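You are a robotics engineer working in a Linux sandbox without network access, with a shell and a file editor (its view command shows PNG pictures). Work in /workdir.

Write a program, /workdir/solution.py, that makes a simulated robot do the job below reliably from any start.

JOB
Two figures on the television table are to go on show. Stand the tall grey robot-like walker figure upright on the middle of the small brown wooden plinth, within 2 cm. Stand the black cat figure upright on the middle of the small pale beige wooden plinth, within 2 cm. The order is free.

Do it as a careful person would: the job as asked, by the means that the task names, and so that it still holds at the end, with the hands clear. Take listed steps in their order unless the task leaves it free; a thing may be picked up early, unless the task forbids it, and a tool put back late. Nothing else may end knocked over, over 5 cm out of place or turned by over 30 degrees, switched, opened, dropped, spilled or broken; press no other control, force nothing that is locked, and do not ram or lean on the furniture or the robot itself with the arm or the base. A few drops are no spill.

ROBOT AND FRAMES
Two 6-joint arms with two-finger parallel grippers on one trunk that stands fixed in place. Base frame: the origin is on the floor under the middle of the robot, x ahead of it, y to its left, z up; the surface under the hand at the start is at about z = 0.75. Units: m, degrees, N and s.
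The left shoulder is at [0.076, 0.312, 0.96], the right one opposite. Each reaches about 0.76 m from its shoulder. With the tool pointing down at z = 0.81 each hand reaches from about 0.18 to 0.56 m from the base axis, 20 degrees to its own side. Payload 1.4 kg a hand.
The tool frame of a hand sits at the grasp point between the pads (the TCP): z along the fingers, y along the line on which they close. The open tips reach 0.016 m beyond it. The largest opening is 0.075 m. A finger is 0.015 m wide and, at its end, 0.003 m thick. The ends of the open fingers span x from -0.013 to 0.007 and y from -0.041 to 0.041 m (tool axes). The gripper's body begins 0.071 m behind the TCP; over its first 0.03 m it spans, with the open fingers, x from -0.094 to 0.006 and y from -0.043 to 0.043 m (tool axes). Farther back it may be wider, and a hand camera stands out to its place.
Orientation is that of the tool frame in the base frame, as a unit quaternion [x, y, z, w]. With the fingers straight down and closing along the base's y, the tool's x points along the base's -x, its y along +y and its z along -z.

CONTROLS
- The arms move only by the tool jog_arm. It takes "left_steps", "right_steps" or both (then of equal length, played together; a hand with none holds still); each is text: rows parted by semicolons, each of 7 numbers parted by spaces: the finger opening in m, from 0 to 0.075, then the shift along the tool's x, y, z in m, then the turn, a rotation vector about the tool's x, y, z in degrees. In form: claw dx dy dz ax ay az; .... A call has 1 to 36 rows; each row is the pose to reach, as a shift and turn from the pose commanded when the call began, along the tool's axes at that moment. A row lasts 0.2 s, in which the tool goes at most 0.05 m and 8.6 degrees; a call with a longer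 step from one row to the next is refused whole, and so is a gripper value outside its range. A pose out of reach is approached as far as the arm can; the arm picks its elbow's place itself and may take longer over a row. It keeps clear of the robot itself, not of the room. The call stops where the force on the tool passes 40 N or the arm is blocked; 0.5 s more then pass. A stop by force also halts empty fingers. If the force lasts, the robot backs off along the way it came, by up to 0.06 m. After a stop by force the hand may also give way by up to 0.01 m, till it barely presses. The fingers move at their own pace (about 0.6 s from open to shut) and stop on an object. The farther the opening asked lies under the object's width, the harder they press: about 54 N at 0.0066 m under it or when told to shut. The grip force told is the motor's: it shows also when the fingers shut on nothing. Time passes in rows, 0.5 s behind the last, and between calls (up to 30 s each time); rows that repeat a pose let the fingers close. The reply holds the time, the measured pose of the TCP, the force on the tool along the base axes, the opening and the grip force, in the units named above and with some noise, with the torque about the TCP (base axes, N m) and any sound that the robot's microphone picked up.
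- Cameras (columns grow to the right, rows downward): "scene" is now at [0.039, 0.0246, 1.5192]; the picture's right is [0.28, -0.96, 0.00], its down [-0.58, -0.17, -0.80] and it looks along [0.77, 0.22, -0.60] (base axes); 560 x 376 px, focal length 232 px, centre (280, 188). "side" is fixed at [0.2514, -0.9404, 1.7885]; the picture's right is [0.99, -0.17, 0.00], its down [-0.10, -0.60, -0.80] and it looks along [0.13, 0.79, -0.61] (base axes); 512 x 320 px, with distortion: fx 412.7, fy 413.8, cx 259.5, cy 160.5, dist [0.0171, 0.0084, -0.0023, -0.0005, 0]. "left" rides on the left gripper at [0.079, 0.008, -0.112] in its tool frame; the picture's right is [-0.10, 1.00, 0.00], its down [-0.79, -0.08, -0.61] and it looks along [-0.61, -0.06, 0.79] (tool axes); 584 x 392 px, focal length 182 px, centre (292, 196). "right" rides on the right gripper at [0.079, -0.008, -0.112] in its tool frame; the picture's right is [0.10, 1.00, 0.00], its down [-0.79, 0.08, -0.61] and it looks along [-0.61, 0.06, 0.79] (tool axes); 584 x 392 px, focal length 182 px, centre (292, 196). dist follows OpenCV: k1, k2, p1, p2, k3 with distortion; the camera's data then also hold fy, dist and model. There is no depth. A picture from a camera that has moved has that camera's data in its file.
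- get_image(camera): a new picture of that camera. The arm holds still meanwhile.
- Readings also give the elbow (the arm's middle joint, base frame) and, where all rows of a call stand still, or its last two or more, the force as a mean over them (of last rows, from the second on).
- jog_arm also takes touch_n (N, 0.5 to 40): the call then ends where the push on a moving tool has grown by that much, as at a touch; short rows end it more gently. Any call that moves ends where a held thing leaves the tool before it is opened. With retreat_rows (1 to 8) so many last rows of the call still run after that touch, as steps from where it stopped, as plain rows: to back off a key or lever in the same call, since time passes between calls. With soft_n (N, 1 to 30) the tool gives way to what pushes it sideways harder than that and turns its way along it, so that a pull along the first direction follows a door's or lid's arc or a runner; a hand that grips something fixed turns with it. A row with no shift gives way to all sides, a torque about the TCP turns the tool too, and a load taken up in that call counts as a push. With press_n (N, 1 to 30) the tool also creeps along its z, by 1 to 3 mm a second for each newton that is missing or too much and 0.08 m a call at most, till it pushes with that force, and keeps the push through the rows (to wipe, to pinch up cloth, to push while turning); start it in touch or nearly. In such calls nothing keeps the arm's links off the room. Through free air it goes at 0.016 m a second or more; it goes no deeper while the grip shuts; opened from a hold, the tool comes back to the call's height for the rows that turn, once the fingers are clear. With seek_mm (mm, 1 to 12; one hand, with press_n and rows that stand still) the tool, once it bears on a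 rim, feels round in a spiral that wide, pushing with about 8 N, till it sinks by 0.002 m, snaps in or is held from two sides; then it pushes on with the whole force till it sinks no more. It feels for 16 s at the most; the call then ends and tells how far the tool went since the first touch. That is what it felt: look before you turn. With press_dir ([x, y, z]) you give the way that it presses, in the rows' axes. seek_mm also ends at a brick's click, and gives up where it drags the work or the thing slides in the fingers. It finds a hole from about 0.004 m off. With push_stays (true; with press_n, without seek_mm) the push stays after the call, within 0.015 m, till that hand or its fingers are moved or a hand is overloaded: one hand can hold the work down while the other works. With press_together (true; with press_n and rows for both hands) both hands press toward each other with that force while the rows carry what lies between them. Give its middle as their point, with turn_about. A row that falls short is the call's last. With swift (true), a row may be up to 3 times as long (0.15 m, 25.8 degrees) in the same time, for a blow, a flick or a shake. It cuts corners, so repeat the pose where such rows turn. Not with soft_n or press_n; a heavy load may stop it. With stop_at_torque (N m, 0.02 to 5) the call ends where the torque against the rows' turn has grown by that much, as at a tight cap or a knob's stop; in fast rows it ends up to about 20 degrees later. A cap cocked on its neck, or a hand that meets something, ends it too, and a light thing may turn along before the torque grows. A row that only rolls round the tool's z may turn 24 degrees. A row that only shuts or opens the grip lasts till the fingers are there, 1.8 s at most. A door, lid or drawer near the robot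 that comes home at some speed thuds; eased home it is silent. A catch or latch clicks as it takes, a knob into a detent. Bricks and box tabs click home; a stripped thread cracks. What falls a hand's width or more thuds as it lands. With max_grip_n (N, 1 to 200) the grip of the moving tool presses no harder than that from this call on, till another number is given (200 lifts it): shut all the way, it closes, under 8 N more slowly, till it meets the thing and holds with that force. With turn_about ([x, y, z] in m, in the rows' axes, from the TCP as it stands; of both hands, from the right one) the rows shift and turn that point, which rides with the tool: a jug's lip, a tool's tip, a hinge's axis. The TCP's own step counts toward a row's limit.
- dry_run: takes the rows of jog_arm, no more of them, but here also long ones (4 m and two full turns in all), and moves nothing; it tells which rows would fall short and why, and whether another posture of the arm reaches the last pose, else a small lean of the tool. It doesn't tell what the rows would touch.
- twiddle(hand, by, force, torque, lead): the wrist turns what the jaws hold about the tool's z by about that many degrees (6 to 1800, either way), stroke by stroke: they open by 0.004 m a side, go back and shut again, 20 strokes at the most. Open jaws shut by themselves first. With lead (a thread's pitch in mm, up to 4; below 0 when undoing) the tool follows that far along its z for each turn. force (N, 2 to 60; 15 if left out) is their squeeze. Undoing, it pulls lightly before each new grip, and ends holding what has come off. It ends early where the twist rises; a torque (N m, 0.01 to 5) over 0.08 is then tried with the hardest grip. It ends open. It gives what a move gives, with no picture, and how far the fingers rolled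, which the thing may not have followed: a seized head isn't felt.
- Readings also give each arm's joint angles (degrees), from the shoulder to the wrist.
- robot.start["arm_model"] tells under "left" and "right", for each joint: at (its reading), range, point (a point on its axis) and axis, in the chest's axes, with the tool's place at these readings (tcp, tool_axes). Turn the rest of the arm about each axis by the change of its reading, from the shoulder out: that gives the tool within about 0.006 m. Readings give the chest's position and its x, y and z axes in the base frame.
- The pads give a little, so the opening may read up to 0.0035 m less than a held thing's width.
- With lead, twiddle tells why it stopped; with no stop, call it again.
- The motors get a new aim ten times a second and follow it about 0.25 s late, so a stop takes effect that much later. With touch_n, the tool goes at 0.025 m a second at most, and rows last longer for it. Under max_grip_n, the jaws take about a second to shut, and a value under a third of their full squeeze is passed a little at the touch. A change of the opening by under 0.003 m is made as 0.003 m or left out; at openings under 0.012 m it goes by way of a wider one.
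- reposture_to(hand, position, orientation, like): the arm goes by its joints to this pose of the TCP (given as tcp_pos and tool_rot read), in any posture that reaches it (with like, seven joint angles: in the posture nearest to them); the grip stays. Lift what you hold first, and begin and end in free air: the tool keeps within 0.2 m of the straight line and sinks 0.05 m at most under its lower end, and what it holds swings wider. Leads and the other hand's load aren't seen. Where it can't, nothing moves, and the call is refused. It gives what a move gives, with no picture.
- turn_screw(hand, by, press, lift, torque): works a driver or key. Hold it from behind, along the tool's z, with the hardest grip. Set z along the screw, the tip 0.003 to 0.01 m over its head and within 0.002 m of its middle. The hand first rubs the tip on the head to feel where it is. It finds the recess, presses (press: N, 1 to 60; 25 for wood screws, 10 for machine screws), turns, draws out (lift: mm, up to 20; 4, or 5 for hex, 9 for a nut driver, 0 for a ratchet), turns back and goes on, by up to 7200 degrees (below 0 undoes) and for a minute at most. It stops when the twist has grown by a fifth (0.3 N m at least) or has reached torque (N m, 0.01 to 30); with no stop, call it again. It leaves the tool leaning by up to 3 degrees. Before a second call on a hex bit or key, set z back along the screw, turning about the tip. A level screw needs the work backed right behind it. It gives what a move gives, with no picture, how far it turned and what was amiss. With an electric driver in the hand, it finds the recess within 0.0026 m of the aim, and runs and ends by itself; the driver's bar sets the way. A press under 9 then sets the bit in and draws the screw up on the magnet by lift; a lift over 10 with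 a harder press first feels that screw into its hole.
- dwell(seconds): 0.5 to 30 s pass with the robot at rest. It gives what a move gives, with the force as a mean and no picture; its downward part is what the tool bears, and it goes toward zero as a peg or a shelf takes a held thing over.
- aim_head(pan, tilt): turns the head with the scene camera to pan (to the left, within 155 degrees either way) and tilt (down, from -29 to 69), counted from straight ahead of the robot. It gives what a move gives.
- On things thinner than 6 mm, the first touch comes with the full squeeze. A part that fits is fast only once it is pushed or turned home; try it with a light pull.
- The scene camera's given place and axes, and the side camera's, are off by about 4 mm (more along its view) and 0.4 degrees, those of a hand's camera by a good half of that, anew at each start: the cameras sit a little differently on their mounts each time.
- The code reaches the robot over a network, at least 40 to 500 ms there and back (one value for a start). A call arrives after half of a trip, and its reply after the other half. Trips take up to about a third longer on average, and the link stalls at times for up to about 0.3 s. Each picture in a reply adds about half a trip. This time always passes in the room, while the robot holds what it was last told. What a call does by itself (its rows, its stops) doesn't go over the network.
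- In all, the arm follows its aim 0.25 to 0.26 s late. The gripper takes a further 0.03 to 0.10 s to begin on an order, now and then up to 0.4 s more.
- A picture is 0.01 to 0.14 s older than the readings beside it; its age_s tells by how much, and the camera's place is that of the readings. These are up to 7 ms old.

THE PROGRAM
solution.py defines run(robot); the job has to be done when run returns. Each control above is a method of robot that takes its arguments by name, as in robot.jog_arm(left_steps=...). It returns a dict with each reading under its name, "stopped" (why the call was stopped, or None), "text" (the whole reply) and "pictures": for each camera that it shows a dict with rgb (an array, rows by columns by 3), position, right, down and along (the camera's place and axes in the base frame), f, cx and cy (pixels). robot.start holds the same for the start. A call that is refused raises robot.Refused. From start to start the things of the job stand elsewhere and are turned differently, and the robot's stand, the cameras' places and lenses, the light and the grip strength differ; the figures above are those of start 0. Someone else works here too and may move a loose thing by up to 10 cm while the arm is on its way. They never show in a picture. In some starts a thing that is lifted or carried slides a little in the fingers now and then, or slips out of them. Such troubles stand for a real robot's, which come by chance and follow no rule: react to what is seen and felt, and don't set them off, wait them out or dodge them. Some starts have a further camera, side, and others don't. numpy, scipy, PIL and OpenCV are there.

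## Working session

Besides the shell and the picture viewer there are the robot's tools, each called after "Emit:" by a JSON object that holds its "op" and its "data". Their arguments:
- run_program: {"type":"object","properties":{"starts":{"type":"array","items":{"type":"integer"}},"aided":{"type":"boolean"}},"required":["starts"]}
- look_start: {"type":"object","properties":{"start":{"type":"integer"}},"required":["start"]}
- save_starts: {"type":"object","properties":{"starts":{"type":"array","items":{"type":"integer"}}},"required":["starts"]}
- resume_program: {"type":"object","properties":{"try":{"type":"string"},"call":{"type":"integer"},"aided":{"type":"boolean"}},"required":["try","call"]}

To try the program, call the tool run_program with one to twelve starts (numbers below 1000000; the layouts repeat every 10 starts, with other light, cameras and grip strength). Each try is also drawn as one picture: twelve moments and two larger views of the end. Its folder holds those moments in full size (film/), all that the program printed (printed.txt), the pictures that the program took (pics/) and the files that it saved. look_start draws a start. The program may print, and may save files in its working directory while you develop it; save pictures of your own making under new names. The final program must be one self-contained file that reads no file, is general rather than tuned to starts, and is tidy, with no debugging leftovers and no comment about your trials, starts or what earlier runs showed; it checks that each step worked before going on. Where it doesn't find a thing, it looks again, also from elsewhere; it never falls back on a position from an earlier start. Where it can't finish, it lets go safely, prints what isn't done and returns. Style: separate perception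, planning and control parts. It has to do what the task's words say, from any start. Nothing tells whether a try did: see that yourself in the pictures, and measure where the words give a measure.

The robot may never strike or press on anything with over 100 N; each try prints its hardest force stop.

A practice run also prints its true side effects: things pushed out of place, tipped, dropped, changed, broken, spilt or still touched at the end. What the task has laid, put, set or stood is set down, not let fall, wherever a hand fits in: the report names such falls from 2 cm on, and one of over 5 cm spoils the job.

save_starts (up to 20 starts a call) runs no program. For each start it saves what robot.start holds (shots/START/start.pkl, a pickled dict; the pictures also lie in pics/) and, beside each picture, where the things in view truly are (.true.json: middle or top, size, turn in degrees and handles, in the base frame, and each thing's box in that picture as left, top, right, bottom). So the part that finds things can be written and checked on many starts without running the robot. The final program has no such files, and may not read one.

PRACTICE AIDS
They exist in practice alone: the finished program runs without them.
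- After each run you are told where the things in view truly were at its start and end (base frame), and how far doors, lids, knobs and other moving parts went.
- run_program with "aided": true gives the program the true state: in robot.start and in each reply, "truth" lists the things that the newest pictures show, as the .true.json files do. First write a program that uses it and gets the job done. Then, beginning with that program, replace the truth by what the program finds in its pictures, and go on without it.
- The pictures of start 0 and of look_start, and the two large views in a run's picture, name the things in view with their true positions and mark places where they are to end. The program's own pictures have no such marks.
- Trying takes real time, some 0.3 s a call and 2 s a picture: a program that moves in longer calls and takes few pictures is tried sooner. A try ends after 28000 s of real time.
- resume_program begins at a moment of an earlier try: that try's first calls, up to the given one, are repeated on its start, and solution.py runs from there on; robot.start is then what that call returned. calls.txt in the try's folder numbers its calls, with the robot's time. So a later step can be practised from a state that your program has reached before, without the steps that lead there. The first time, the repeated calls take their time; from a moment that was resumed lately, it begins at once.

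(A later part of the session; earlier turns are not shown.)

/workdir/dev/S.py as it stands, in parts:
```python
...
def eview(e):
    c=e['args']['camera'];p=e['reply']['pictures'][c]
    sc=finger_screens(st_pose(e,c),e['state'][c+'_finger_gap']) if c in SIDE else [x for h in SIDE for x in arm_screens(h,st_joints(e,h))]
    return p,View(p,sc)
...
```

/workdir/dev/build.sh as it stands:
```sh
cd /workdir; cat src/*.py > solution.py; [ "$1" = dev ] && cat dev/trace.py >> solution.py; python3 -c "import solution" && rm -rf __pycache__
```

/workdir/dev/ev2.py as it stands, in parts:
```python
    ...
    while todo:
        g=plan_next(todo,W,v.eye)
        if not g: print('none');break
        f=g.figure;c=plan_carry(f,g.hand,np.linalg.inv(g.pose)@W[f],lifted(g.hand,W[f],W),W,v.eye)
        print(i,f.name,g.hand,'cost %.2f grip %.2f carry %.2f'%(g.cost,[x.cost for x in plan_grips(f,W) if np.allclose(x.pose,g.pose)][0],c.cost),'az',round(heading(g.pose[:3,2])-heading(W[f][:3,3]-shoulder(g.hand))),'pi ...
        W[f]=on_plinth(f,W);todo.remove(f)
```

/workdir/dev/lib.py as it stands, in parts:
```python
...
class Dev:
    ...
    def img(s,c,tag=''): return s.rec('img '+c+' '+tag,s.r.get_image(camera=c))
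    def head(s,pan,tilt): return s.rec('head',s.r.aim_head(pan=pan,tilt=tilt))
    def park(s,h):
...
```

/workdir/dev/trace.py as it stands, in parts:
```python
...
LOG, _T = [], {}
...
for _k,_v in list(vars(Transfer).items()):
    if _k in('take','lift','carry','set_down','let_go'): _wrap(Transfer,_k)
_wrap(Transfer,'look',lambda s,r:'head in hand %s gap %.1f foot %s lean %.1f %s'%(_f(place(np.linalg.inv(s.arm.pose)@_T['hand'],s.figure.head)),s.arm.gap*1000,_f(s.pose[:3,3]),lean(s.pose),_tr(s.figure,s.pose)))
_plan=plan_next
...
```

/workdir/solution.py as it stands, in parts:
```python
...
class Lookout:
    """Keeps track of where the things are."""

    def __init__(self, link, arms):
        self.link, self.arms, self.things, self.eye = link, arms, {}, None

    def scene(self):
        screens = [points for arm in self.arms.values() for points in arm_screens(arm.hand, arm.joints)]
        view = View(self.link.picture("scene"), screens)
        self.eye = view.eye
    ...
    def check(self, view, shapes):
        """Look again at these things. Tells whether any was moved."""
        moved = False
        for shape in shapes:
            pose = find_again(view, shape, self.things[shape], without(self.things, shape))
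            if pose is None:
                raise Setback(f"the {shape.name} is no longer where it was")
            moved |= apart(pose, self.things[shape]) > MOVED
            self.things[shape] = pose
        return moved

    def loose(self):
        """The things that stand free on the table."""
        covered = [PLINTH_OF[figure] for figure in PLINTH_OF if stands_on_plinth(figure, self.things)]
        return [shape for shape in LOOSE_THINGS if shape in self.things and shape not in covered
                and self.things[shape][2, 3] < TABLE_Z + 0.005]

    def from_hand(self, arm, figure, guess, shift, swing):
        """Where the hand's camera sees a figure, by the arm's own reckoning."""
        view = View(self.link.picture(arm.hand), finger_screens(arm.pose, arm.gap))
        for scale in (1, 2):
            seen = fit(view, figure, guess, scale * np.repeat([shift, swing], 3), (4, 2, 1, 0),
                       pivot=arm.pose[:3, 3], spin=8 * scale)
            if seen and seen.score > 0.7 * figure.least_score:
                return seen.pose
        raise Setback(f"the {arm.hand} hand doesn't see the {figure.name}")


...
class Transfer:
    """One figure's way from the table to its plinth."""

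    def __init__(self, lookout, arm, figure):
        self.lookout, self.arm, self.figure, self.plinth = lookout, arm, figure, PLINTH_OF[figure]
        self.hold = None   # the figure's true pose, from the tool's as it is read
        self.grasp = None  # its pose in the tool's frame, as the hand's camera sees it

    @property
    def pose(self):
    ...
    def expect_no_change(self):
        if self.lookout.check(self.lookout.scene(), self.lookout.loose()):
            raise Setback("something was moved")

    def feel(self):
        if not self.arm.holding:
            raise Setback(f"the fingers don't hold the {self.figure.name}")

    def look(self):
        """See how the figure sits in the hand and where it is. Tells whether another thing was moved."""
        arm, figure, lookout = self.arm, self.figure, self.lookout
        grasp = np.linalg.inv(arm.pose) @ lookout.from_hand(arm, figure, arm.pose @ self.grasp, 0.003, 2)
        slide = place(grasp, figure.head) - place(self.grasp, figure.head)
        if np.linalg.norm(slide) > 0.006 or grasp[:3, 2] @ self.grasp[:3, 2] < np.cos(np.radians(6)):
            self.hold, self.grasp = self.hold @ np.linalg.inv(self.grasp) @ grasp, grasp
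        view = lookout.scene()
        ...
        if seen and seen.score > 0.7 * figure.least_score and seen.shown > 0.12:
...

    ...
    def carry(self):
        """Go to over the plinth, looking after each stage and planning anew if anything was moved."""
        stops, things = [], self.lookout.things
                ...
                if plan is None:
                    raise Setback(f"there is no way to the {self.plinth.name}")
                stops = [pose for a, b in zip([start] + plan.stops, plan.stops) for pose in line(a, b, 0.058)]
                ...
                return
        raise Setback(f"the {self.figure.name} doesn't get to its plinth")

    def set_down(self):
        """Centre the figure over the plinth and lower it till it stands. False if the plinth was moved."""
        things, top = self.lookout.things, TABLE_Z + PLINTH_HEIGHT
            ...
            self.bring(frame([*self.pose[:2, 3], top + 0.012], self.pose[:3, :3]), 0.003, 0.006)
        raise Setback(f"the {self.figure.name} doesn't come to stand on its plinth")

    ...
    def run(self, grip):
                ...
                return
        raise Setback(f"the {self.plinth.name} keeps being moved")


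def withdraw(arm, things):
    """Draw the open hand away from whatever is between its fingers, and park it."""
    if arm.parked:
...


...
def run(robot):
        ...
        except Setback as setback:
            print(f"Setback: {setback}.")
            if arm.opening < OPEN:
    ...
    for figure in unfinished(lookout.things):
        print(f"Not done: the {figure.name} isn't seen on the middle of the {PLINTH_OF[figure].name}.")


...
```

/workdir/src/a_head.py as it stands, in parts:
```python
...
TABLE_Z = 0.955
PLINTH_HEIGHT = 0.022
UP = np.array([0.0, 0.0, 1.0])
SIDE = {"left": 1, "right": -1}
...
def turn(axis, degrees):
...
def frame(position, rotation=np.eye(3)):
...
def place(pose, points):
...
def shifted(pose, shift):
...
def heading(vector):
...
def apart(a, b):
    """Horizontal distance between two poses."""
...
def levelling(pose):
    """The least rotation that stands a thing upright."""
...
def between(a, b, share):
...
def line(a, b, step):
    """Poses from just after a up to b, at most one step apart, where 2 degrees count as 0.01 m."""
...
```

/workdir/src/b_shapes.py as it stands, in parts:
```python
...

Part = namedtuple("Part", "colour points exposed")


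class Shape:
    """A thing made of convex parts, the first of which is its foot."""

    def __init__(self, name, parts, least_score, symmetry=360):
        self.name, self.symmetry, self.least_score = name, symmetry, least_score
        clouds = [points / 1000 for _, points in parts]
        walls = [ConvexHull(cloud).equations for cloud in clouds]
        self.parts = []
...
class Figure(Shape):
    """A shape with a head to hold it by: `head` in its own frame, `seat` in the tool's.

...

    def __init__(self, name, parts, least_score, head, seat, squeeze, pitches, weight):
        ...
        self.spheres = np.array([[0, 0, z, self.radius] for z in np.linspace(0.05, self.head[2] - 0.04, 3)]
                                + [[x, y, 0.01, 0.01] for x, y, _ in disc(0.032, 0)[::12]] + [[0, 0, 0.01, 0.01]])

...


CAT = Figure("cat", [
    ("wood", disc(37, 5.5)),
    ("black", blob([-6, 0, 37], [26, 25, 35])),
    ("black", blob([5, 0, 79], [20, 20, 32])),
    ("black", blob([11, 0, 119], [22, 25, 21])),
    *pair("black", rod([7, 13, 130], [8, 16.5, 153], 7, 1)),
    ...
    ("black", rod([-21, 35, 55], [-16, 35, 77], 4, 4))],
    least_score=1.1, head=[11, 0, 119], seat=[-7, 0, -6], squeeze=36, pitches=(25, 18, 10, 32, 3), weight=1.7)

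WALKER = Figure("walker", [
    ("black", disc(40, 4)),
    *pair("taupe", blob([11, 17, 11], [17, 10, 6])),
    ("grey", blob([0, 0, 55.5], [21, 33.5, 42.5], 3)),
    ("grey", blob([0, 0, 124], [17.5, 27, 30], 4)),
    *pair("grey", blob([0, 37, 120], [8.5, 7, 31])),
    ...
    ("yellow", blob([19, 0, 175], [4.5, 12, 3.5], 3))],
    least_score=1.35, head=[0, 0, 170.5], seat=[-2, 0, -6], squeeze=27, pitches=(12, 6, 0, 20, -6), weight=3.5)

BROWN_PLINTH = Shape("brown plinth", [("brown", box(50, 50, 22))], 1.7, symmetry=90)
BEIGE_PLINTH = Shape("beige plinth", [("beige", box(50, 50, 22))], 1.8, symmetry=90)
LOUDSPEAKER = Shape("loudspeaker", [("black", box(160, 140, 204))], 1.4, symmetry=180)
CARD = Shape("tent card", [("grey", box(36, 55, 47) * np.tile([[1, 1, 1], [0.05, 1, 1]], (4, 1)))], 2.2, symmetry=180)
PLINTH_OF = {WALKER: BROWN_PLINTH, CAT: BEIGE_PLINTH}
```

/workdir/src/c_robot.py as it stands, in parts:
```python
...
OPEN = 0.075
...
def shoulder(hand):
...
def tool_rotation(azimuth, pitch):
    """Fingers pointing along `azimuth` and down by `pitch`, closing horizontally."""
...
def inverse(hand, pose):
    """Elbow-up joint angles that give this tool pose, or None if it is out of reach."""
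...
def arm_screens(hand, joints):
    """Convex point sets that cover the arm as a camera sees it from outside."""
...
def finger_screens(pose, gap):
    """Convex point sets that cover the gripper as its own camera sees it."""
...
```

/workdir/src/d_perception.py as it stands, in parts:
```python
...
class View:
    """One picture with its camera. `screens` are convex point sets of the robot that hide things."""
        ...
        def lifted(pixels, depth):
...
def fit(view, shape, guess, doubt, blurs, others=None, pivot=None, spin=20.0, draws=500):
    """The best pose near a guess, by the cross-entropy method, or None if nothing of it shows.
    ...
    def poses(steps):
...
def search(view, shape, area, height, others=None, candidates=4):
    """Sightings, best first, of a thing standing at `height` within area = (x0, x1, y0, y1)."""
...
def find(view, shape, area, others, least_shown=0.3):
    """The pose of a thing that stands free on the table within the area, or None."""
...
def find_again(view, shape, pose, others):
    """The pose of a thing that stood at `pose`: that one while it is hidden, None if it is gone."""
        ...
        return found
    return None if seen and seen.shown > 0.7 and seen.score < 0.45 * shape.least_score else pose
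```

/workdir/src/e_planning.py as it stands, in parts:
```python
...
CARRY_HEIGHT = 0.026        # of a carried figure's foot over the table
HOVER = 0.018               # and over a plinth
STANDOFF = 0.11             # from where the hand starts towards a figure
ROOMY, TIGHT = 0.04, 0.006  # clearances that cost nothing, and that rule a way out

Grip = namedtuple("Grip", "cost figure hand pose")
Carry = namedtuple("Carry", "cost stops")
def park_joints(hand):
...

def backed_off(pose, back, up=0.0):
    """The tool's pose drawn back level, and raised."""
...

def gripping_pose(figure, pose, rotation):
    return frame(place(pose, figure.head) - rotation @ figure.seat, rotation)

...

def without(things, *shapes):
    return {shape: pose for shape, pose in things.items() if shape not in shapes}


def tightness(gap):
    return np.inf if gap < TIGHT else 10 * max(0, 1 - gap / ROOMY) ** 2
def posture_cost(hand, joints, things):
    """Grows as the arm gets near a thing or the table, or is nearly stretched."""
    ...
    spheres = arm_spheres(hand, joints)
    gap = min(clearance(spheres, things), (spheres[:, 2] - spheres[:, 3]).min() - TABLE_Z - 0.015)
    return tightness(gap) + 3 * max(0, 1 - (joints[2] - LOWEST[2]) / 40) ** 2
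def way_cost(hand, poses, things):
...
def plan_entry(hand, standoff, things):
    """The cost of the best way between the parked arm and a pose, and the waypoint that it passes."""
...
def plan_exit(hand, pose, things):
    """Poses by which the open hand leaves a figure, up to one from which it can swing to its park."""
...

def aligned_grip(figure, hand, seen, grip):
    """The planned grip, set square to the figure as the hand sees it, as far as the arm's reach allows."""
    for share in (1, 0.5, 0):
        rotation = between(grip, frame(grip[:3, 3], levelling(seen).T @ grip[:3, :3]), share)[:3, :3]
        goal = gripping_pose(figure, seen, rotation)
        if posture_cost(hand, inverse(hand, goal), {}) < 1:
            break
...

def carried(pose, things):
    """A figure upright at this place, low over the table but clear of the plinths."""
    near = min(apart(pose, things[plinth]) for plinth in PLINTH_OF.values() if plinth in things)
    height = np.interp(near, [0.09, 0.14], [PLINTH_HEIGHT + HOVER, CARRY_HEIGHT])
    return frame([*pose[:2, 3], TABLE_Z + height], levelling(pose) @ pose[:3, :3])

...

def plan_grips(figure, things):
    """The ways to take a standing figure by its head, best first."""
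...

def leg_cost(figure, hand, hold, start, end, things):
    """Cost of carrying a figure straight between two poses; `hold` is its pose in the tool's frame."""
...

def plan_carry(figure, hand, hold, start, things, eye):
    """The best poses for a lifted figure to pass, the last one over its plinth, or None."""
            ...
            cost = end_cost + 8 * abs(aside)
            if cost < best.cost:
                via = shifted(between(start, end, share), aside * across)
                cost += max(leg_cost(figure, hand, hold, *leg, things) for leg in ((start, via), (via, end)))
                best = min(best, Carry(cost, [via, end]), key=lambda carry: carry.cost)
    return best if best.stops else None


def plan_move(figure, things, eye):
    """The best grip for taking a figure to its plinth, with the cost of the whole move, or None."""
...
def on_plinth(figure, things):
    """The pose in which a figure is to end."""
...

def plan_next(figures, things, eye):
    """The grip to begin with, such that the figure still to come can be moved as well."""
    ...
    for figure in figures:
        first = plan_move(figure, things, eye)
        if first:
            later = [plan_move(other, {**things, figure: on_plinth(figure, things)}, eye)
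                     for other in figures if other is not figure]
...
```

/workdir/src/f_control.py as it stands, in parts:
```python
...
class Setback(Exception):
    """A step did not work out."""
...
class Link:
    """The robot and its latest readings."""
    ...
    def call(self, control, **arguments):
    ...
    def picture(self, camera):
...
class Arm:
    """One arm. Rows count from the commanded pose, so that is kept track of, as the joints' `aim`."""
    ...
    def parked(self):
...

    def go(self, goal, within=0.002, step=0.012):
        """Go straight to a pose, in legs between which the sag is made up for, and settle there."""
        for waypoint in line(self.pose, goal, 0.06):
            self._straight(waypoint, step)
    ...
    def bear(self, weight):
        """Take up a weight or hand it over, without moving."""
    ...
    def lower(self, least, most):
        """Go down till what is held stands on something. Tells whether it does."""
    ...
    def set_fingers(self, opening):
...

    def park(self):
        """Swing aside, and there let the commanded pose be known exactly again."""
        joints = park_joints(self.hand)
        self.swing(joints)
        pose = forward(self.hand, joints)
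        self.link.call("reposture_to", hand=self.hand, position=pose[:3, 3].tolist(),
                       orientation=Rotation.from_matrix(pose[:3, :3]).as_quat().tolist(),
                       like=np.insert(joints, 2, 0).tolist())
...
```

```bash
cd /workdir; cp -r src /tmp/src_015; mkdir -p dev/old; cp -r src dev/old/src_015; python3 - <<'E'
import re
def sub(f,a,b,c=1):
    s=open(f).read(); assert s.count(a)>=1,(f,a); open(f,'w').write(s.replace(a,b) if c==0 else s.replace(a,b,c))
f='src/b_shapes.py'
sub(f,'''Part = namedtuple("Part", "colour points exposed")
''','''Part = namedtuple("Part", "colour points exposed")

# A way to hold a figure: a point in its own frame, where that is to sit in the tool's frame,
# the opening that grips it there, and the slope of the fingers.
Handle = namedtuple("Handle", "point seat squeeze pitch")


def handles(point, seat, squeeze, pitches):
    return [Handle(np.array(point) / 1000, np.array(seat) / 1000, squeeze / 1000, pitch) for pitch in pitches]
''')
s=open(f).read()
a=s.index('    """A shape with a head to hold it by');b=s.index('                                + [[x, y, 0.01, 0.01]')
s=s[:a]+'''    """A shape with a weight, and with handles to carry it by, best first."""

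    def __init__(self, name, parts, least_score, weight, handles):
        super().__init__(name, parts, least_score)
        self.weight, self.handles = weight, handles
        self.spheres = np.array([[0, 0, z, self.radius] for z in np.linspace(0.05, self.height - 0.06, 3)]
'''+s[b:]
open(f,'w').write(s)
sub(f,"least_score=1.1, head=[11, 0, 119], seat=[-7, 0, -6], squeeze=36, pitches=(25, 18, 10, 32, 3), weight=1.7)",
"""least_score=1.1, weight=1.7,
    handles=handles([6, 0, 94], [-3, 0, -7], 29, (25, 32, 20)) + handles([11, 0, 119], [-7, 0, -6], 36, (10, 3)))""")
sub(f,"least_score=1.35, head=[0, 0, 170.5], seat=[-2, 0, -6], squeeze=27, pitches=(12, 6, 0, 20, -6), weight=3.5)",
"least_score=1.35, weight=3.5, handles=handles([0, 0, 170.5], [-2, 0, -6], 27, (12, 6, 0, 20, -6)))")

f='src/d_perception.py'
sub(f,"seen.score < 0.45 * shape.least_score else pose","seen.score < 0.6 * shape.least_score else pose")
s=open(f).read().rstrip('\n')+'''


def find_on_plinth(view, figure, things):
    """The pose of a figure that stands on its plinth, if it does, given where the plinth was."""
    plinth = things[PLINTH_OF[figure]]
    x, y = plinth[:2, 3]
    area = (x - 0.03, x + 0.03, y - 0.03, y + 0.03)
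    for seen in search(view, figure, area, TABLE_Z + PLINTH_HEIGHT, without(things, figure), candidates=1):
        if seen.score > figure.least_score and apart(seen.pose, plinth) < 0.03:
            return seen.pose
    return None


'''
open(f,'w').write(s)

f='src/e_planning.py'
sub(f,'''def without(things, *shapes):
    return {shape: pose for shape, pose in things.items() if shape not in shapes}


''','')
sub('src/b_shapes.py','''PLINTH_OF = {WALKER: BROWN_PLINTH, CAT: BEIGE_PLINTH}
''','''PLINTH_OF = {WALKER: BROWN_PLINTH, CAT: BEIGE_PLINTH}


def without(things, *shapes):
    """`things` maps shapes to their poses."""
    return {shape: pose for shape, pose in things.items() if shape not in shapes}
''')
sub(f,'''STANDOFF = 0.11 ''','''EDGE_ZONE = 0.085           # nearer than this to a plinth's middle, a foot may be over its edge
STANDOFF = 0.11 ''')
sub(f,'"cost figure hand pose"','"cost figure hand handle pose"')
sub(f,'''def gripping_pose(figure, pose, rotation):
    return frame(place(pose, figure.head) - rotation @ figure.seat, rotation)''','''def gripping_pose(handle, pose, rotation):
    return frame(place(pose, handle.point) - rotation @ handle.seat, rotation)''')
sub(f,'''def aligned_grip(figure, hand, seen, grip):''','''def aligned_grip(grip, seen):''')
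sub(f,'''        rotation = between(grip, frame(grip[:3, 3], levelling(seen).T @ grip[:3, :3]), share)[:3, :3]
        goal = gripping_pose(figure, seen, rotation)
        if posture_cost(hand, inverse(hand, goal), {}) < 1:''','''        rotation = between(np.eye(4), frame(UP, levelling(seen).T), share)[:3, :3] @ grip.pose[:3, :3]
        goal = gripping_pose(grip.handle, seen, rotation)
        if posture_cost(grip.hand, inverse(grip.hand, goal), {}) < 1:''')
sub(f,'''    near = min(apart(pose, things[plinth]) for plinth in PLINTH_OF.values() if plinth in things)
    height = np.interp(near, [0.09, 0.14], [PLINTH_HEIGHT + HOVER, CARRY_HEIGHT])
''','''    height = np.interp(nearest_plinth(pose, things), [0.09, 0.14], [PLINTH_HEIGHT + HOVER, CARRY_HEIGHT])
''')
sub(f,'''def carried(pose, things):''','''def nearest_plinth(pose, things):
    return min((apart(pose, things[plinth]) for plinth in PLINTH_OF.values() if plinth in things), default=1.0)


def carried(pose, things):''')
s=open(f).read()
a=s.index('def plan_grips');b=s.index('def leg_cost')
s=s[:a]+'''def plan_grips(figure, things, failed):
    """The ways to take a standing figure, best first. Those like a failed one come later."""
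    pose, rest, grips = things[figure], without(things, figure), []
    for hand, offset, (rank, handle) in itertools.product(SIDE, (0, 12, -12, 24, -24, 38, -38),
                                                          enumerate(figure.handles)):
        rotation = tool_rotation(heading(pose[:3, 3] - shoulder(hand)) + offset, handle.pitch)
        grip = gripping_pose(handle, pose, rotation)
        way = [lifted(hand, pose, things) @ np.linalg.inv(pose) @ grip, grip]
        way += line(grip, backed_off(grip, STANDOFF), 0.04)
        cost = way_cost(hand, way, rest) + abs(offset) / 40 + 0.15 * rank
        cost += sum(other.figure is figure and other.pose[:3, 2] @ grip[:3, 2] > 0.99 for other in failed)
        if cost < np.inf:
            grips.append(Grip(cost, figure, hand, handle, grip))
    return sorted(grips, key=lambda grip: grip.cost)


'''+s[b:]
open(f,'w').write(s)
sub(f,'''            if cost < best.cost:
                via = shifted(between(start, end, share), aside * across)
                cost += max(leg_cost(figure, hand, hold, *leg, things) for leg in ((start, via), (via, end)))
                best = min(best, Carry(cost, [via, end]), key=lambda carry: carry.cost)
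''','''            via = shifted(between(start, end, share), aside * across)
            if cost < best.cost and (aside == 0 or apart(via, end) > EDGE_ZONE):
                cost += max(leg_cost(figure, hand, hold, *leg, things) for leg in ((start, via), (via, end)))
                best = min(best, Carry(cost, stages(start, via, end)), key=lambda carry: carry.cost)
''')
sub(f,'''def plan_carry(figure''','''def stages(start, via, end):
    """Where to pause and look: often, but never with the foot over the plinth's edge, where it couldn't stand."""
    corners = [start, via] if apart(via, end) > EDGE_ZONE else [start]
    distance = apart(corners[-1], end)
    if distance > EDGE_ZONE + 0.015:
        corners.append(between(end, corners[-1], EDGE_ZONE / distance))
    return [pose for a, b in zip(corners, corners[1:]) for pose in line(a, b, 0.058)] + [end]


def plan_carry(figure''')
sub(f,'def plan_move(figure, things, eye):','def plan_move(figure, things, eye, failed):')
sub(f,'plan_grips(figure, things):','plan_grips(figure, things, failed):')
sub(f,'def plan_next(figures, things, eye):','def plan_next(figures, things, eye, failed):')
sub(f,'first = plan_move(figure, things, eye)','first = plan_move(figure, things, eye, failed)')
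sub(f,'on_plinth(figure, things)}, eye)','on_plinth(figure, things)}, eye, failed)')

f='src/f_control.py'
sub(f,'''    def go(self, goal, within=0.002, step=0.012):''','''    def go(self, goal, within=0.002, step=0.012, leg=0.06):''')
sub(f,'line(self.pose, goal, 0.06)','line(self.pose, goal, leg)')
sub(f,'''    def park(self):
        """Swing aside, and there let the commanded pose be known exactly again."""
        joints = park_joints(self.hand)
''','''    def park(self):
        """Swing aside, and there let the commanded pose be known exactly again."""
        if self.pose[2, 3] < TABLE_Z:
            x, y = self.pose[:2, 3]
            self.go(frame([x - 0.03, y, TABLE_Z + 0.065], turn("y", -10) @ self.pose[:3, :3]), 0.02, 0.03)
        joints = park_joints(self.hand)
''')
E
cat > src/g_task.py <<'E'
# ======================================================================================
# The task
# ======================================================================================

WORK_AREA, NEAR_AREA = (0.3, 0.82, -0.4, 0.55), (0.3, 0.68, -0.4, 0.55)
LOOSE_THINGS = {CAT: WORK_AREA, WALKER: WORK_AREA, BEIGE_PLINTH: NEAR_AREA, BROWN_PLINTH: NEAR_AREA}
OBSTACLES = {LOUDSPEAKER: (0.55, 0.95, -0.45, 0.45), CARD: WORK_AREA}
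HEAD_POSES = ({"pan": 8, "tilt": 45}, {"pan": -20, "tilt": 36}, {"pan": 32, "tilt": 52})
MOVED = 0.012        # a shift that calls for a new plan
WELL_PLACED = 0.012  # from the middle of the plinth
ROUNDS = 24


def stands_on_plinth(figure, things):
    plinth = PLINTH_OF[figure]
    return (figure in things and plinth in things and apart(things[figure], things[plinth]) < 0.03
            and abs(things[figure][2, 3] - TABLE_Z - PLINTH_HEIGHT) < 0.001)


def unfinished(things):
    return [figure for figure, plinth in PLINTH_OF.items()
            if not (stands_on_plinth(figure, things) and apart(things[figure], things[plinth]) < WELL_PLACED)]


class Lookout:
    """Keeps track of where the things are."""

    def __init__(self, link, arms):
        self.link, self.arms, self.things, self.eye = link, arms, {}, None

    def view(self, camera="scene"):
        if camera in self.arms:
            arm = self.arms[camera]
            return View(self.link.picture(camera), finger_screens(arm.pose, arm.gap))
        screens = [points for arm in self.arms.values() for points in arm_screens(arm.hand, arm.joints)]
        return View(self.link.picture(camera), screens)

    def missing(self):
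        return [shape for shape in LOOSE_THINGS if shape not in self.things]

    def survey(self):
        """Find everything anew, with the arms parked. What doesn't show is looked for from elsewhere."""
        before, self.things = self.things, {}
        for head_pose in HEAD_POSES:
            self.link.call("aim_head", **head_pose)
            view = self.view()
            self.eye = view.eye
            self.recognise(view, before)
            if not self.missing():
                break
        if head_pose is not HEAD_POSES[0]:
            self.link.call("aim_head", **HEAD_POSES[0])
        if self.missing():
            self.look_from_elsewhere(before)
        self.things = {**without(before, *LOOSE_THINGS), **self.things}

    def recognise(self, view, before):
        """Add what this view shows. A plinth under its figure is taken to be where it was."""
        for figure, plinth in PLINTH_OF.items():
            if plinth in before and plinth not in self.things and figure not in self.things:
                pose = find_on_plinth(view, figure, before)
                if pose is not None:
                    self.things.update({figure: pose, plinth: before[plinth]})
        for shape, area in without({**LOOSE_THINGS, **OBSTACLES}, *self.things).items():
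            pose = find(view, shape, area, self.things)
            if pose is not None:
                self.things[shape] = pose

    def look_from_elsewhere(self, before):
        """Let the other cameras tell where to look closer with the head's, which is the most exact."""
        scene = self.view()
        for camera in ["side"] * ("side" in self.link.robot.start["pictures"]) + list(self.arms):
            view = self.view(camera) if camera == "side" else self.peer(self.arms[camera])
            for shape in self.missing():
                hint = find(view, shape, LOOSE_THINGS[shape], self.things)
                if hint is not None:
                    seen = fit(scene, shape, hint, [0.02, 0.02, 0, 0, 0, 0], (2, 1, 0), self.things)
                    self.things[shape] = seen.pose if seen and seen.score > 0.6 * shape.least_score else hint
            if not self.missing():
                return

    def peer(self, arm):
        """A view of the table from a raised hand."""
        arm.swing(peering_joints(arm.hand))
        view = self.view(arm.hand)
        arm.park()
        return view

    def check(self, view, shapes, needed):
        """Look again at these things. Tells whether any was moved. One that is gone is forgotten."""
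        moved = False
        for shape in shapes:
            pose = find_again(view, shape, self.things[shape], without(self.things, shape))
            if pose is None:
                del self.things[shape]
            else:
                moved |= apart(pose, self.things[shape]) > MOVED
                self.things[shape] = pose
        for shape in needed:
            if shape not in self.things:
                raise Setback(f"the {shape.name} is no longer where it was")
        return moved

    def loose(self):
        """The things that stand free on the table."""
        covered = [PLINTH_OF[figure] for figure in PLINTH_OF if stands_on_plinth(figure, self.things)]
        return [shape for shape in LOOSE_THINGS if shape in self.things and shape not in covered
                and self.things[shape][2, 3] < TABLE_Z + 0.005]

    def from_hand(self, arm, figure, guess, shift, swing):
        """Where the hand's camera sees a figure, by the arm's own reckoning."""
        view = self.view(arm.hand)
        for scale, sunk in ((1, 0), (2, 0), (2, 0.025)):
            seen = fit(view, figure, shifted(guess, -sunk * UP), scale * np.repeat([shift, swing], 3), (4, 2, 1, 0),
                       pivot=arm.pose[:3, 3], spin=8 * scale)
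            if seen and seen.score > 0.7 * figure.least_score:
                return seen.pose
        raise Setback(f"the {arm.hand} hand doesn't see the {figure.name}")


class Transfer:
    """One figure's way from the table to its plinth."""

    def __init__(self, lookout, grip):
        self.lookout, self.grip, self.arm = lookout, grip, lookout.arms[grip.hand]
        self.figure, self.plinth = grip.figure, PLINTH_OF[grip.figure]
        self.hold = None    # the figure's true pose, from the tool's as it is read
        self.grasp = None   # its pose in the tool's frame, as the hand's camera sees it
        self.refuge = None  # the last place on its way where it could stand

    @property
    def pose(self):
        return self.arm.pose @ self.hold

    def believe(self, position):
        self.hold = np.linalg.inv(self.arm.pose) @ frame(position, self.pose[:3, :3])

    def run(self):
        self.take()
        self.lift()
        for _ in range(3):
            self.carry()
            if self.set_down():
                self.let_go()
                return
        raise Setback(f"the {self.plinth.name} keeps being moved")

    def take(self):
        """Come up to the figure in stages, steering by the hand's camera, and grip it."""
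        arm, figure, lookout, grip = self.arm, self.figure, self.lookout, self.grip
        standoff = backed_off(grip.pose, STANDOFF)
        arm.swing(inverse(arm.hand, plan_entry(arm.hand, standoff, lookout.things)[1]))
        self.expect_no_change()
        arm.go(standoff, within=0.005, step=0.02)
        seen = lookout.things[figure]
        for back, shift, swing in ((0.055, 0.01, 4), (0, 0.005, 2)):
            self.expect_no_change()
            seen = lookout.from_hand(arm, figure, seen, shift, swing)
            arm.go(backed_off(aligned_grip(grip, seen), back))
        for _ in range(3):
            seen = lookout.from_hand(arm, figure, seen, 0.004, 1.5)
            goal = gripping_pose(grip.handle, seen, arm.pose[:3, :3])
            if np.linalg.norm(goal[:3, 3] - arm.pose[:3, 3]) < 0.004:
                break
            arm.go(goal)
        arm.set_fingers(grip.handle.squeeze)
        self.feel()
        self.grasp = np.linalg.inv(arm.pose) @ lookout.from_hand(arm, figure, seen, 0.003, 1.5)
        self.hold = np.linalg.inv(arm.pose) @ lookout.things[figure]

    def expect_no_change(self):
        if self.lookout.check(self.lookout.view(), self.lookout.loose(), (self.figure, self.plinth)):
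            raise Setback("something was moved")

    def feel(self):
        if not self.arm.holding:
            raise Setback(f"the fingers don't hold the {self.figure.name}")

    def look_at_grasp(self):
        """See whether the figure has slid in the fingers, and allow for that."""
        arm, point = self.arm, self.grip.handle.point
        grasp = np.linalg.inv(arm.pose) @ self.lookout.from_hand(arm, self.figure, arm.pose @ self.grasp, 0.003, 2)
        slide = np.linalg.norm(place(grasp, point) - place(self.grasp, point))
        if slide > 0.006 or grasp[:3, 2] @ self.grasp[:3, 2] < np.cos(np.radians(6)):
            self.hold, self.grasp = self.hold @ np.linalg.inv(self.grasp) @ grasp, grasp

    def look(self):
        """See how the figure sits in the hand and where it is. Tells whether another thing was moved."""
        figure, lookout = self.figure, self.lookout
        self.look_at_grasp()
        view = lookout.view()
        seen = fit(view, figure, self.pose, [0.005, 0.005, 0, 1.5, 1.5, 0], (1, 0), lookout.things, spin=5)
        if seen and seen.score > 0.7 * figure.least_score and seen.shown > 0.12:
            self.believe(seen.pose[:3, 3])
        lookout.things[figure] = self.pose
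        return lookout.check(view, [shape for shape in lookout.loose() if shape is not figure], (self.plinth,))

    def bring(self, goal, within, step):
        """Move the figure to a pose. After a stop that leaves it in the hand, go on from the right height."""
        arm = self.arm
        try:
            arm.go(goal @ np.linalg.inv(self.hold), within, step, leg=0.12)
        except Stopped:
            self.feel()
            self.look_at_grasp()
            tool = goal @ np.linalg.inv(self.hold)
            arm.go(frame([*arm.pose[:2, 3], tool[2, 3]], tool[:3, :3]), 0.01, 0.008)
            arm.go(tool, 2 * within, step)
        self.feel()

    def lift(self):
        self.refuge = carried(self.pose, self.lookout.things)
        self.arm.bear(self.figure.weight)
        self.bring(lifted(self.arm.hand, self.pose, self.lookout.things), 0.008, 0.008)
        self.look()

    def carry(self):
        """Go to over the plinth, looking after each stage and planning anew if anything was moved."""
        stops, things = [], self.lookout.things
        for _ in range(20):
            if nearest_plinth(self.pose, things) > EDGE_ZONE - 0.007:
                self.refuge = carried(self.pose, things)
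            if not stops:
                start = carried(self.pose, things)
                plan = plan_carry(self.figure, self.arm.hand, self.hold, start, things, self.lookout.eye)
                if plan is None:
                    raise Setback(f"there is no way to the {self.plinth.name}")
                stops = plan.stops
            self.bring(carried(stops.pop(0), things), 0.006, 0.014)
            if self.look():
                stops = []
            elif not stops:
                return
        raise Setback(f"the {self.figure.name} doesn't get to its plinth")

    def set_down(self):
        """Centre the figure over the plinth and lower it till it stands. False if the plinth was moved."""
        things, top = self.lookout.things, TABLE_Z + PLINTH_HEIGHT
        for _ in range(3):
            if apart(self.pose, things[self.plinth]) > 0.003:
                self.bring(frame([*things[self.plinth][:2, 3], top + 0.012], self.pose[:3, :3]), 0.002, 0.006)
                if self.look():
                    return False
            height = self.pose[2, 3] - top
            if self.arm.lower(height - 0.006, height + 0.018):
                self.arm.bear(0)
                self.feel()
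                self.believe([*self.pose[:2, 3], top])
                self.look()
                if apart(self.pose, things[self.plinth]) < 0.007:
                    return True
                self.arm.bear(self.figure.weight)
            self.bring(frame([*self.pose[:2, 3], top + 0.012], self.pose[:3, :3]), 0.003, 0.006)
        raise Setback(f"the {self.figure.name} doesn't come to stand on its plinth")

    def let_go(self):
        self.lookout.things[self.figure] = frame([*self.pose[:2, 3], TABLE_Z + PLINTH_HEIGHT],
                                                 levelling(self.pose) @ self.pose[:3, :3])
        self.arm.set_fingers(OPEN)

    def abandon(self):
        """Stand a lifted figure where it is safe, and open the fingers without sweeping a lost one aside."""
        arm = self.arm
        if arm.holding and arm.load and apart(self.pose, self.refuge) > 0.02:
            attempt(arm.go, self.refuge @ np.linalg.inv(self.hold), 0.006)
        if arm.holding and arm.load:
            attempt(arm.lower, 0, 0.08) or attempt(arm.lower, 0, 0.04)
            attempt(arm.bear, 0)
        arm.load = 0
        if arm.opening < OPEN:
            if self.hold is not None and not arm.holding:
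                attempt(arm.go, backed_off(arm.pose, 0.01, 0.03), 0.01)
            attempt(arm.set_fingers, OPEN)


def attempt(step, *arguments):
    """Take a step that may fail. Tells whether it got through."""
    try:
        step(*arguments)
    except Setback as setback:
        print(f"Setback: {setback}.")
        return False
    return True


def withdraw(arm, things):
    """Draw the open hand away from whatever is between its fingers, and park it."""
    if not arm.parked:
        for pose in plan_exit(arm.hand, arm.pose, things):
            arm.go(pose, within=0.01, step=0.02)
        arm.park()


def run(robot):
    link = Link(robot)
    arms = {hand: Arm(link, hand) for hand in SIDE}
    lookout, failed = Lookout(link, arms), []
    for arm in arms.values():
        attempt(arm.park) or attempt(arm.park)
    attempt(lookout.survey)
    for _ in range(ROUNDS):
        figures = [figure for figure in unfinished(lookout.things)
                   if figure in lookout.things and PLINTH_OF[figure] in lookout.things]
        grip = plan_next(figures, lookout.things, lookout.eye, failed)
        if grip is None:
            break
        transfer = Transfer(lookout, grip)
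        if not attempt(transfer.run):
            transfer.abandon()
            failed += [grip] * (transfer.hold is None)
        attempt(withdraw, transfer.arm, lookout.things) or attempt(withdraw, transfer.arm, lookout.things)
        attempt(lookout.survey)
    for figure in unfinished(lookout.things):
        print(f"Not done: the {figure.name} isn't seen on the middle of the {PLINTH_OF[figure].name}.")


E
python3 - <<'E'
def sub(f,a,b):
    s=open(f).read(); assert a in s,(f,a); open(f,'w').write(s.replace(a,b,1))
sub('/workdir/src/e_planning.py','''def backed_off(''','''def peering_joints(hand):
    """With these the hand's camera looks down on the table from its side."""
    return inverse(hand, frame([0.36, 0.3 * SIDE[hand], 1.27], tool_rotation(-25 * SIDE[hand], 70)))


def backed_off(''')
sub('/workdir/dev/trace.py',"place(np.linalg.inv(s.arm.pose)@_T['hand'],s.figure.head)","place(np.linalg.inv(s.arm.pose)@_T['hand'],s.grip.handle.point)")
sub('/workdir/dev/trace.py',"'set_down','let_go')","'set_down','let_go','abandon')")
E
cd dev; cat > t1.py <<'E'
from S import *
np.set_printoptions(precision=2,suppress=True)
for h in SIDE:
    print(peering_joints(h),park_joints(h))
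    for p in (55,62,70):
      for x,z in ((.36,1.27),(.4,1.22),(.42,1.2),(.38,1.2)):
        q=inverse(h,frame([x,.3*SIDE[h],z],tool_rotation(-25*SIDE[h],p)));print(p,x,z,q)
    break
E
python3 t1.py; sed -i 's/plan_next(todo,W,v.eye)/plan_next(todo,W,v.eye,[])/; s/plan_grips(f,W)/plan_grips(f,W,[])/; /^    for sh,ar in/,+1d' ev2.py; python3 ev2.py
```

```text
None [-33.45 -23.15  77.65  70.51  90.45   0.32]
55 0.36 1.27 None
55 0.4 1.22 None
55 0.42 1.2 None
55 0.38 1.2 None
62 0.36 1.27 None
62 0.4 1.22 None
62 0.42 1.2 None
62 0.38 1.2 None
70 0.36 1.27 None
70 0.4 1.22 None
70 0.42 1.2 None
70 0.38 1.2 None
ik [ 16.435 -13.021  34.507 -58.017 127.592  66.041] None
ik [-11.454 -20.149  39.983   9.64   65.844  27.519] None
ik [ 46.574 -17.413  43.701 -25.4   100.335   8.654] None
ik [  8.482 -30.615  73.052 -51.151  87.14  -11.434] None
ik [-48.627 -39.51   65.521  58.889  61.763  52.911] None
ik [ 54.016 -36.947  37.272 -56.662 109.913 -44.763] None
ik [ 11.917 -37.171  67.379 -59.973  87.905  17.28 ] None
ik [-54.061 -13.36   37.283 -55.013  96.328 -50.586] None
ik [ 55.127 -23.653  39.72  -23.389 107.124 -36.863] None
ik [-50.976 -37.453  53.683 -43.658 125.332 -55.739] None
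ik [  7.934 -37.281  56.409  56.963  39.724 -57.328] None
ik [-53.745 -17.73   39.165 -41.924  44.99  -20.272] None
ik [-31.419 -39.559  33.62   58.806  59.417 -73.468] None
ik [  6.093 -37.226  52.798  -6.252  92.857 -59.951] None
ik [ 43.348 -38.786  51.356  57.017  99.047 -58.925] None
ik [-42.934 -20.647  31.671  22.593 148.763 -65.344] [137.066  -5.159  39.549 -68.008  31.237 114.656]
ik [ 34.493 -32.975  65.123 -14.498 137.932  23.414] None
ik [ -1.301 -28.646  33.689 -18.216 130.396  -4.774] None
ik [-17.727 -21.57   34.974 -20.578  37.539 -51.855] None
ik [ -7.969 -36.905  53.941  25.786  43.263  78.679] None
ik [ -6.385 -39.134  36.64   21.837 113.09   12.033] None
ik [-12.796 -28.148  38.921  -3.625  46.313 -37.26 ] None
0 cat left cost 0.15 grip 0.15 carry 0.00 az 0 pitch 32 [21. 22. 81. 19. 90. -0.] via [0.533 0.105] 1.0s
0 walker left cost 0.41 grip 0.41 carry 0.00 az -12 pitch 12 [10. 39. 54. 10. 75. -3.] via [0.633 0.174] 1.1s
1 cat right cost 0.15 grip 0.15 carry 0.00 az 0 pitch 32 [20. 21. 83. 18. 90.  0.] via [ 0.514 -0.121] 0.4s
1 walker left cost 1.78 grip 1.78 carry 0.00 az 0 pitch -6 [ 29.  55.  42. -13.  90.   0.] via [ 0.634 -0.023] 0.6s
2 cat right cost 0.17 grip 0.17 carry 0.00 az 0 pitch 32 [31. 35. 61. 25. 91.  0.] via [ 0.55  -0.002] 1.5s
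2 walker left cost 1.04 grip 0.72 carry 0.32 az -12 pitch 6 [19. 45. 48.  3. 75. -2.] via [0.64  0.087] 1.8s
3 cat right cost 0.40 grip 0.15 carry 0.25 az 0 pitch 32 [35. 28. 73. 21. 90.  0.] via [0.496 0.028] 0.5s
3 walker left cost 0.32 grip 0.32 carry 0.00 az 0 pitch 12 [18. 42. 48. 12. 90. -0.] via [0.633 0.125] 0.6s
4 walker left cost 0.30 grip 0.30 carry 0.00 az 0 pitch 0 [ 22.  41.  61. -12.  90.   0.] via [0.633 0.076] 0.6s
4 cat right cost 0.45 grip 0.45 carry 0.00 az 12 pitch 32 [23.  9. 98. 16. 77. -8.] via [ 0.465 -0.064] 0.9s
5 cat right cost 0.15 grip 0.15 carry 0.00 az 0 pitch 32 [32. 32. 66. 24. 91.  0.] via [0.459 0.008] 0.9s
5 walker left cost 0.92 grip 0.60 carry 0.32 az -12 pitch 0 [ 18.  42.  59. -11.  74.   0.] via [0.64  0.087] 1.1s
6 walker left cost 2.93 grip 2.93 carry 0.00 az -24 pitch -6 [ 18.  55.  42. -14.  59.   4.] via [0.644 0.045] 0.5s
6 cat right cost 0.15 grip 0.15 carry 0.00 az 0 pitch 32 [24. 23. 80. 19. 90.  0.] via [ 0.526 -0.062] 0.7s
7 cat right cost 0.31 grip 0.31 carry 0.00 az 0 pitch 32 [23. 14. 92. 16. 89. -0.] via [ 0.428 -0.124] 0.5s
7 walker left cost 1.78 grip 1.78 carry 0.00 az 0 pitch -6 [ 29.  55.  42. -13.  90.   0.] via [ 0.634 -0.023] 0.6s
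8 cat right cost 0.42 grip 0.42 carry 0.00 az 0 pitch 32 [22. 22. 82. 19. 90.  0.] via [ 0.498 -0.112] 0.5s
8 walker left cost 1.78 grip 1.78 carry 0.00 az 0 pitch -6 [ 29.  55.  42. -13.  90.   0.] via [ 0.634 -0.023] 0.6s
9 walker left cost 0.30 grip 0.30 carry 0.00 az 0 pitch 0 [ 22.  41.  61. -12.  90.   0.] via [0.633 0.076] 0.4s
9 cat right cost 0.15 grip 0.15 carry 0.00 az 0 pitch 32 [20. 32. 67. 23. 89. -0.] via [ 0.553 -0.067] 0.6s
```

```bash
cd /workdir; python3 - <<'E'
def sub(f,a,b):
    s=open(f).read(); assert a in s,(f,a); open(f,'w').write(s.replace(a,b,1))
f='/workdir/src/e_planning.py'
sub(f,"frame([0.36, 0.3 * SIDE[hand], 1.27], tool_rotation(-25 * SIDE[hand], 70))","frame([0.29, 0.2 * SIDE[hand], 1.19], tool_rotation(-24 * SIDE[hand], 46))")
sub(f,"(spheres[:, 2] - spheres[:, 3]).min() - TABLE_Z - 0.015)","2 * ((spheres[:, 2] - spheres[:, 3]).min() - TABLE_Z - 0.018))")
E
cd dev; python3 -c "
from S import *
print([peering_joints(h) for h in SIDE])"; python3 ev2.py | grep cat; cd ..; sh dev/build.sh dev
```

```text
[array([ 23.2466, -17.5171,  75.2057,  78.3139,  89.4767,  -0.5419]), array([ 23.2466, -17.5171,  75.2057,  78.3139,  89.4767,  -0.5419])]
0 cat left cost 0.04 grip 0.04 carry 0.00 az 0 pitch 25 [21. 18. 92.  5. 90. -0.] via [0.533 0.105] 1.0s
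1 cat right cost 0.15 grip 0.15 carry 0.00 az 0 pitch 32 [20. 21. 83. 18. 90.  0.] via [ 0.514 -0.121] 0.4s
2 cat right cost 0.17 grip 0.17 carry 0.00 az 0 pitch 32 [31. 35. 61. 25. 91.  0.] via [ 0.55  -0.002] 1.6s
3 cat right cost 0.27 grip 0.02 carry 0.25 az 0 pitch 25 [35. 23. 84.  7. 90.  0.] via [0.496 0.028] 0.5s
4 cat left cost 0.19 grip 0.19 carry 0.00 az 0 pitch 32 [41. 29. 70. 22. 89. -0.] via [ 0.471 -0.061] 0.7s
5 cat left cost 0.08 grip 0.08 carry 0.00 az 0 pitch 25 [30. 24. 83.  8. 89. -0.] via [0.459 0.008] 1.0s
6 cat right cost 0.15 grip 0.15 carry 0.00 az 0 pitch 32 [24. 23. 80. 19. 90.  0.] via [ 0.526 -0.062] 0.8s
7 cat right cost 0.31 grip 0.31 carry 0.00 az 0 pitch 32 [23. 14. 92. 16. 89. -0.] via [ 0.428 -0.124] 0.5s
8 cat right cost 0.42 grip 0.42 carry 0.00 az 0 pitch 32 [22. 22. 82. 19. 90.  0.] via [ 0.498 -0.112] 0.5s
9 cat right cost 0.02 grip 0.02 carry 0.00 az 0 pitch 25 [20. 27. 79.  9. 89. -0.] via [ 0.553 -0.067] 0.6s
```

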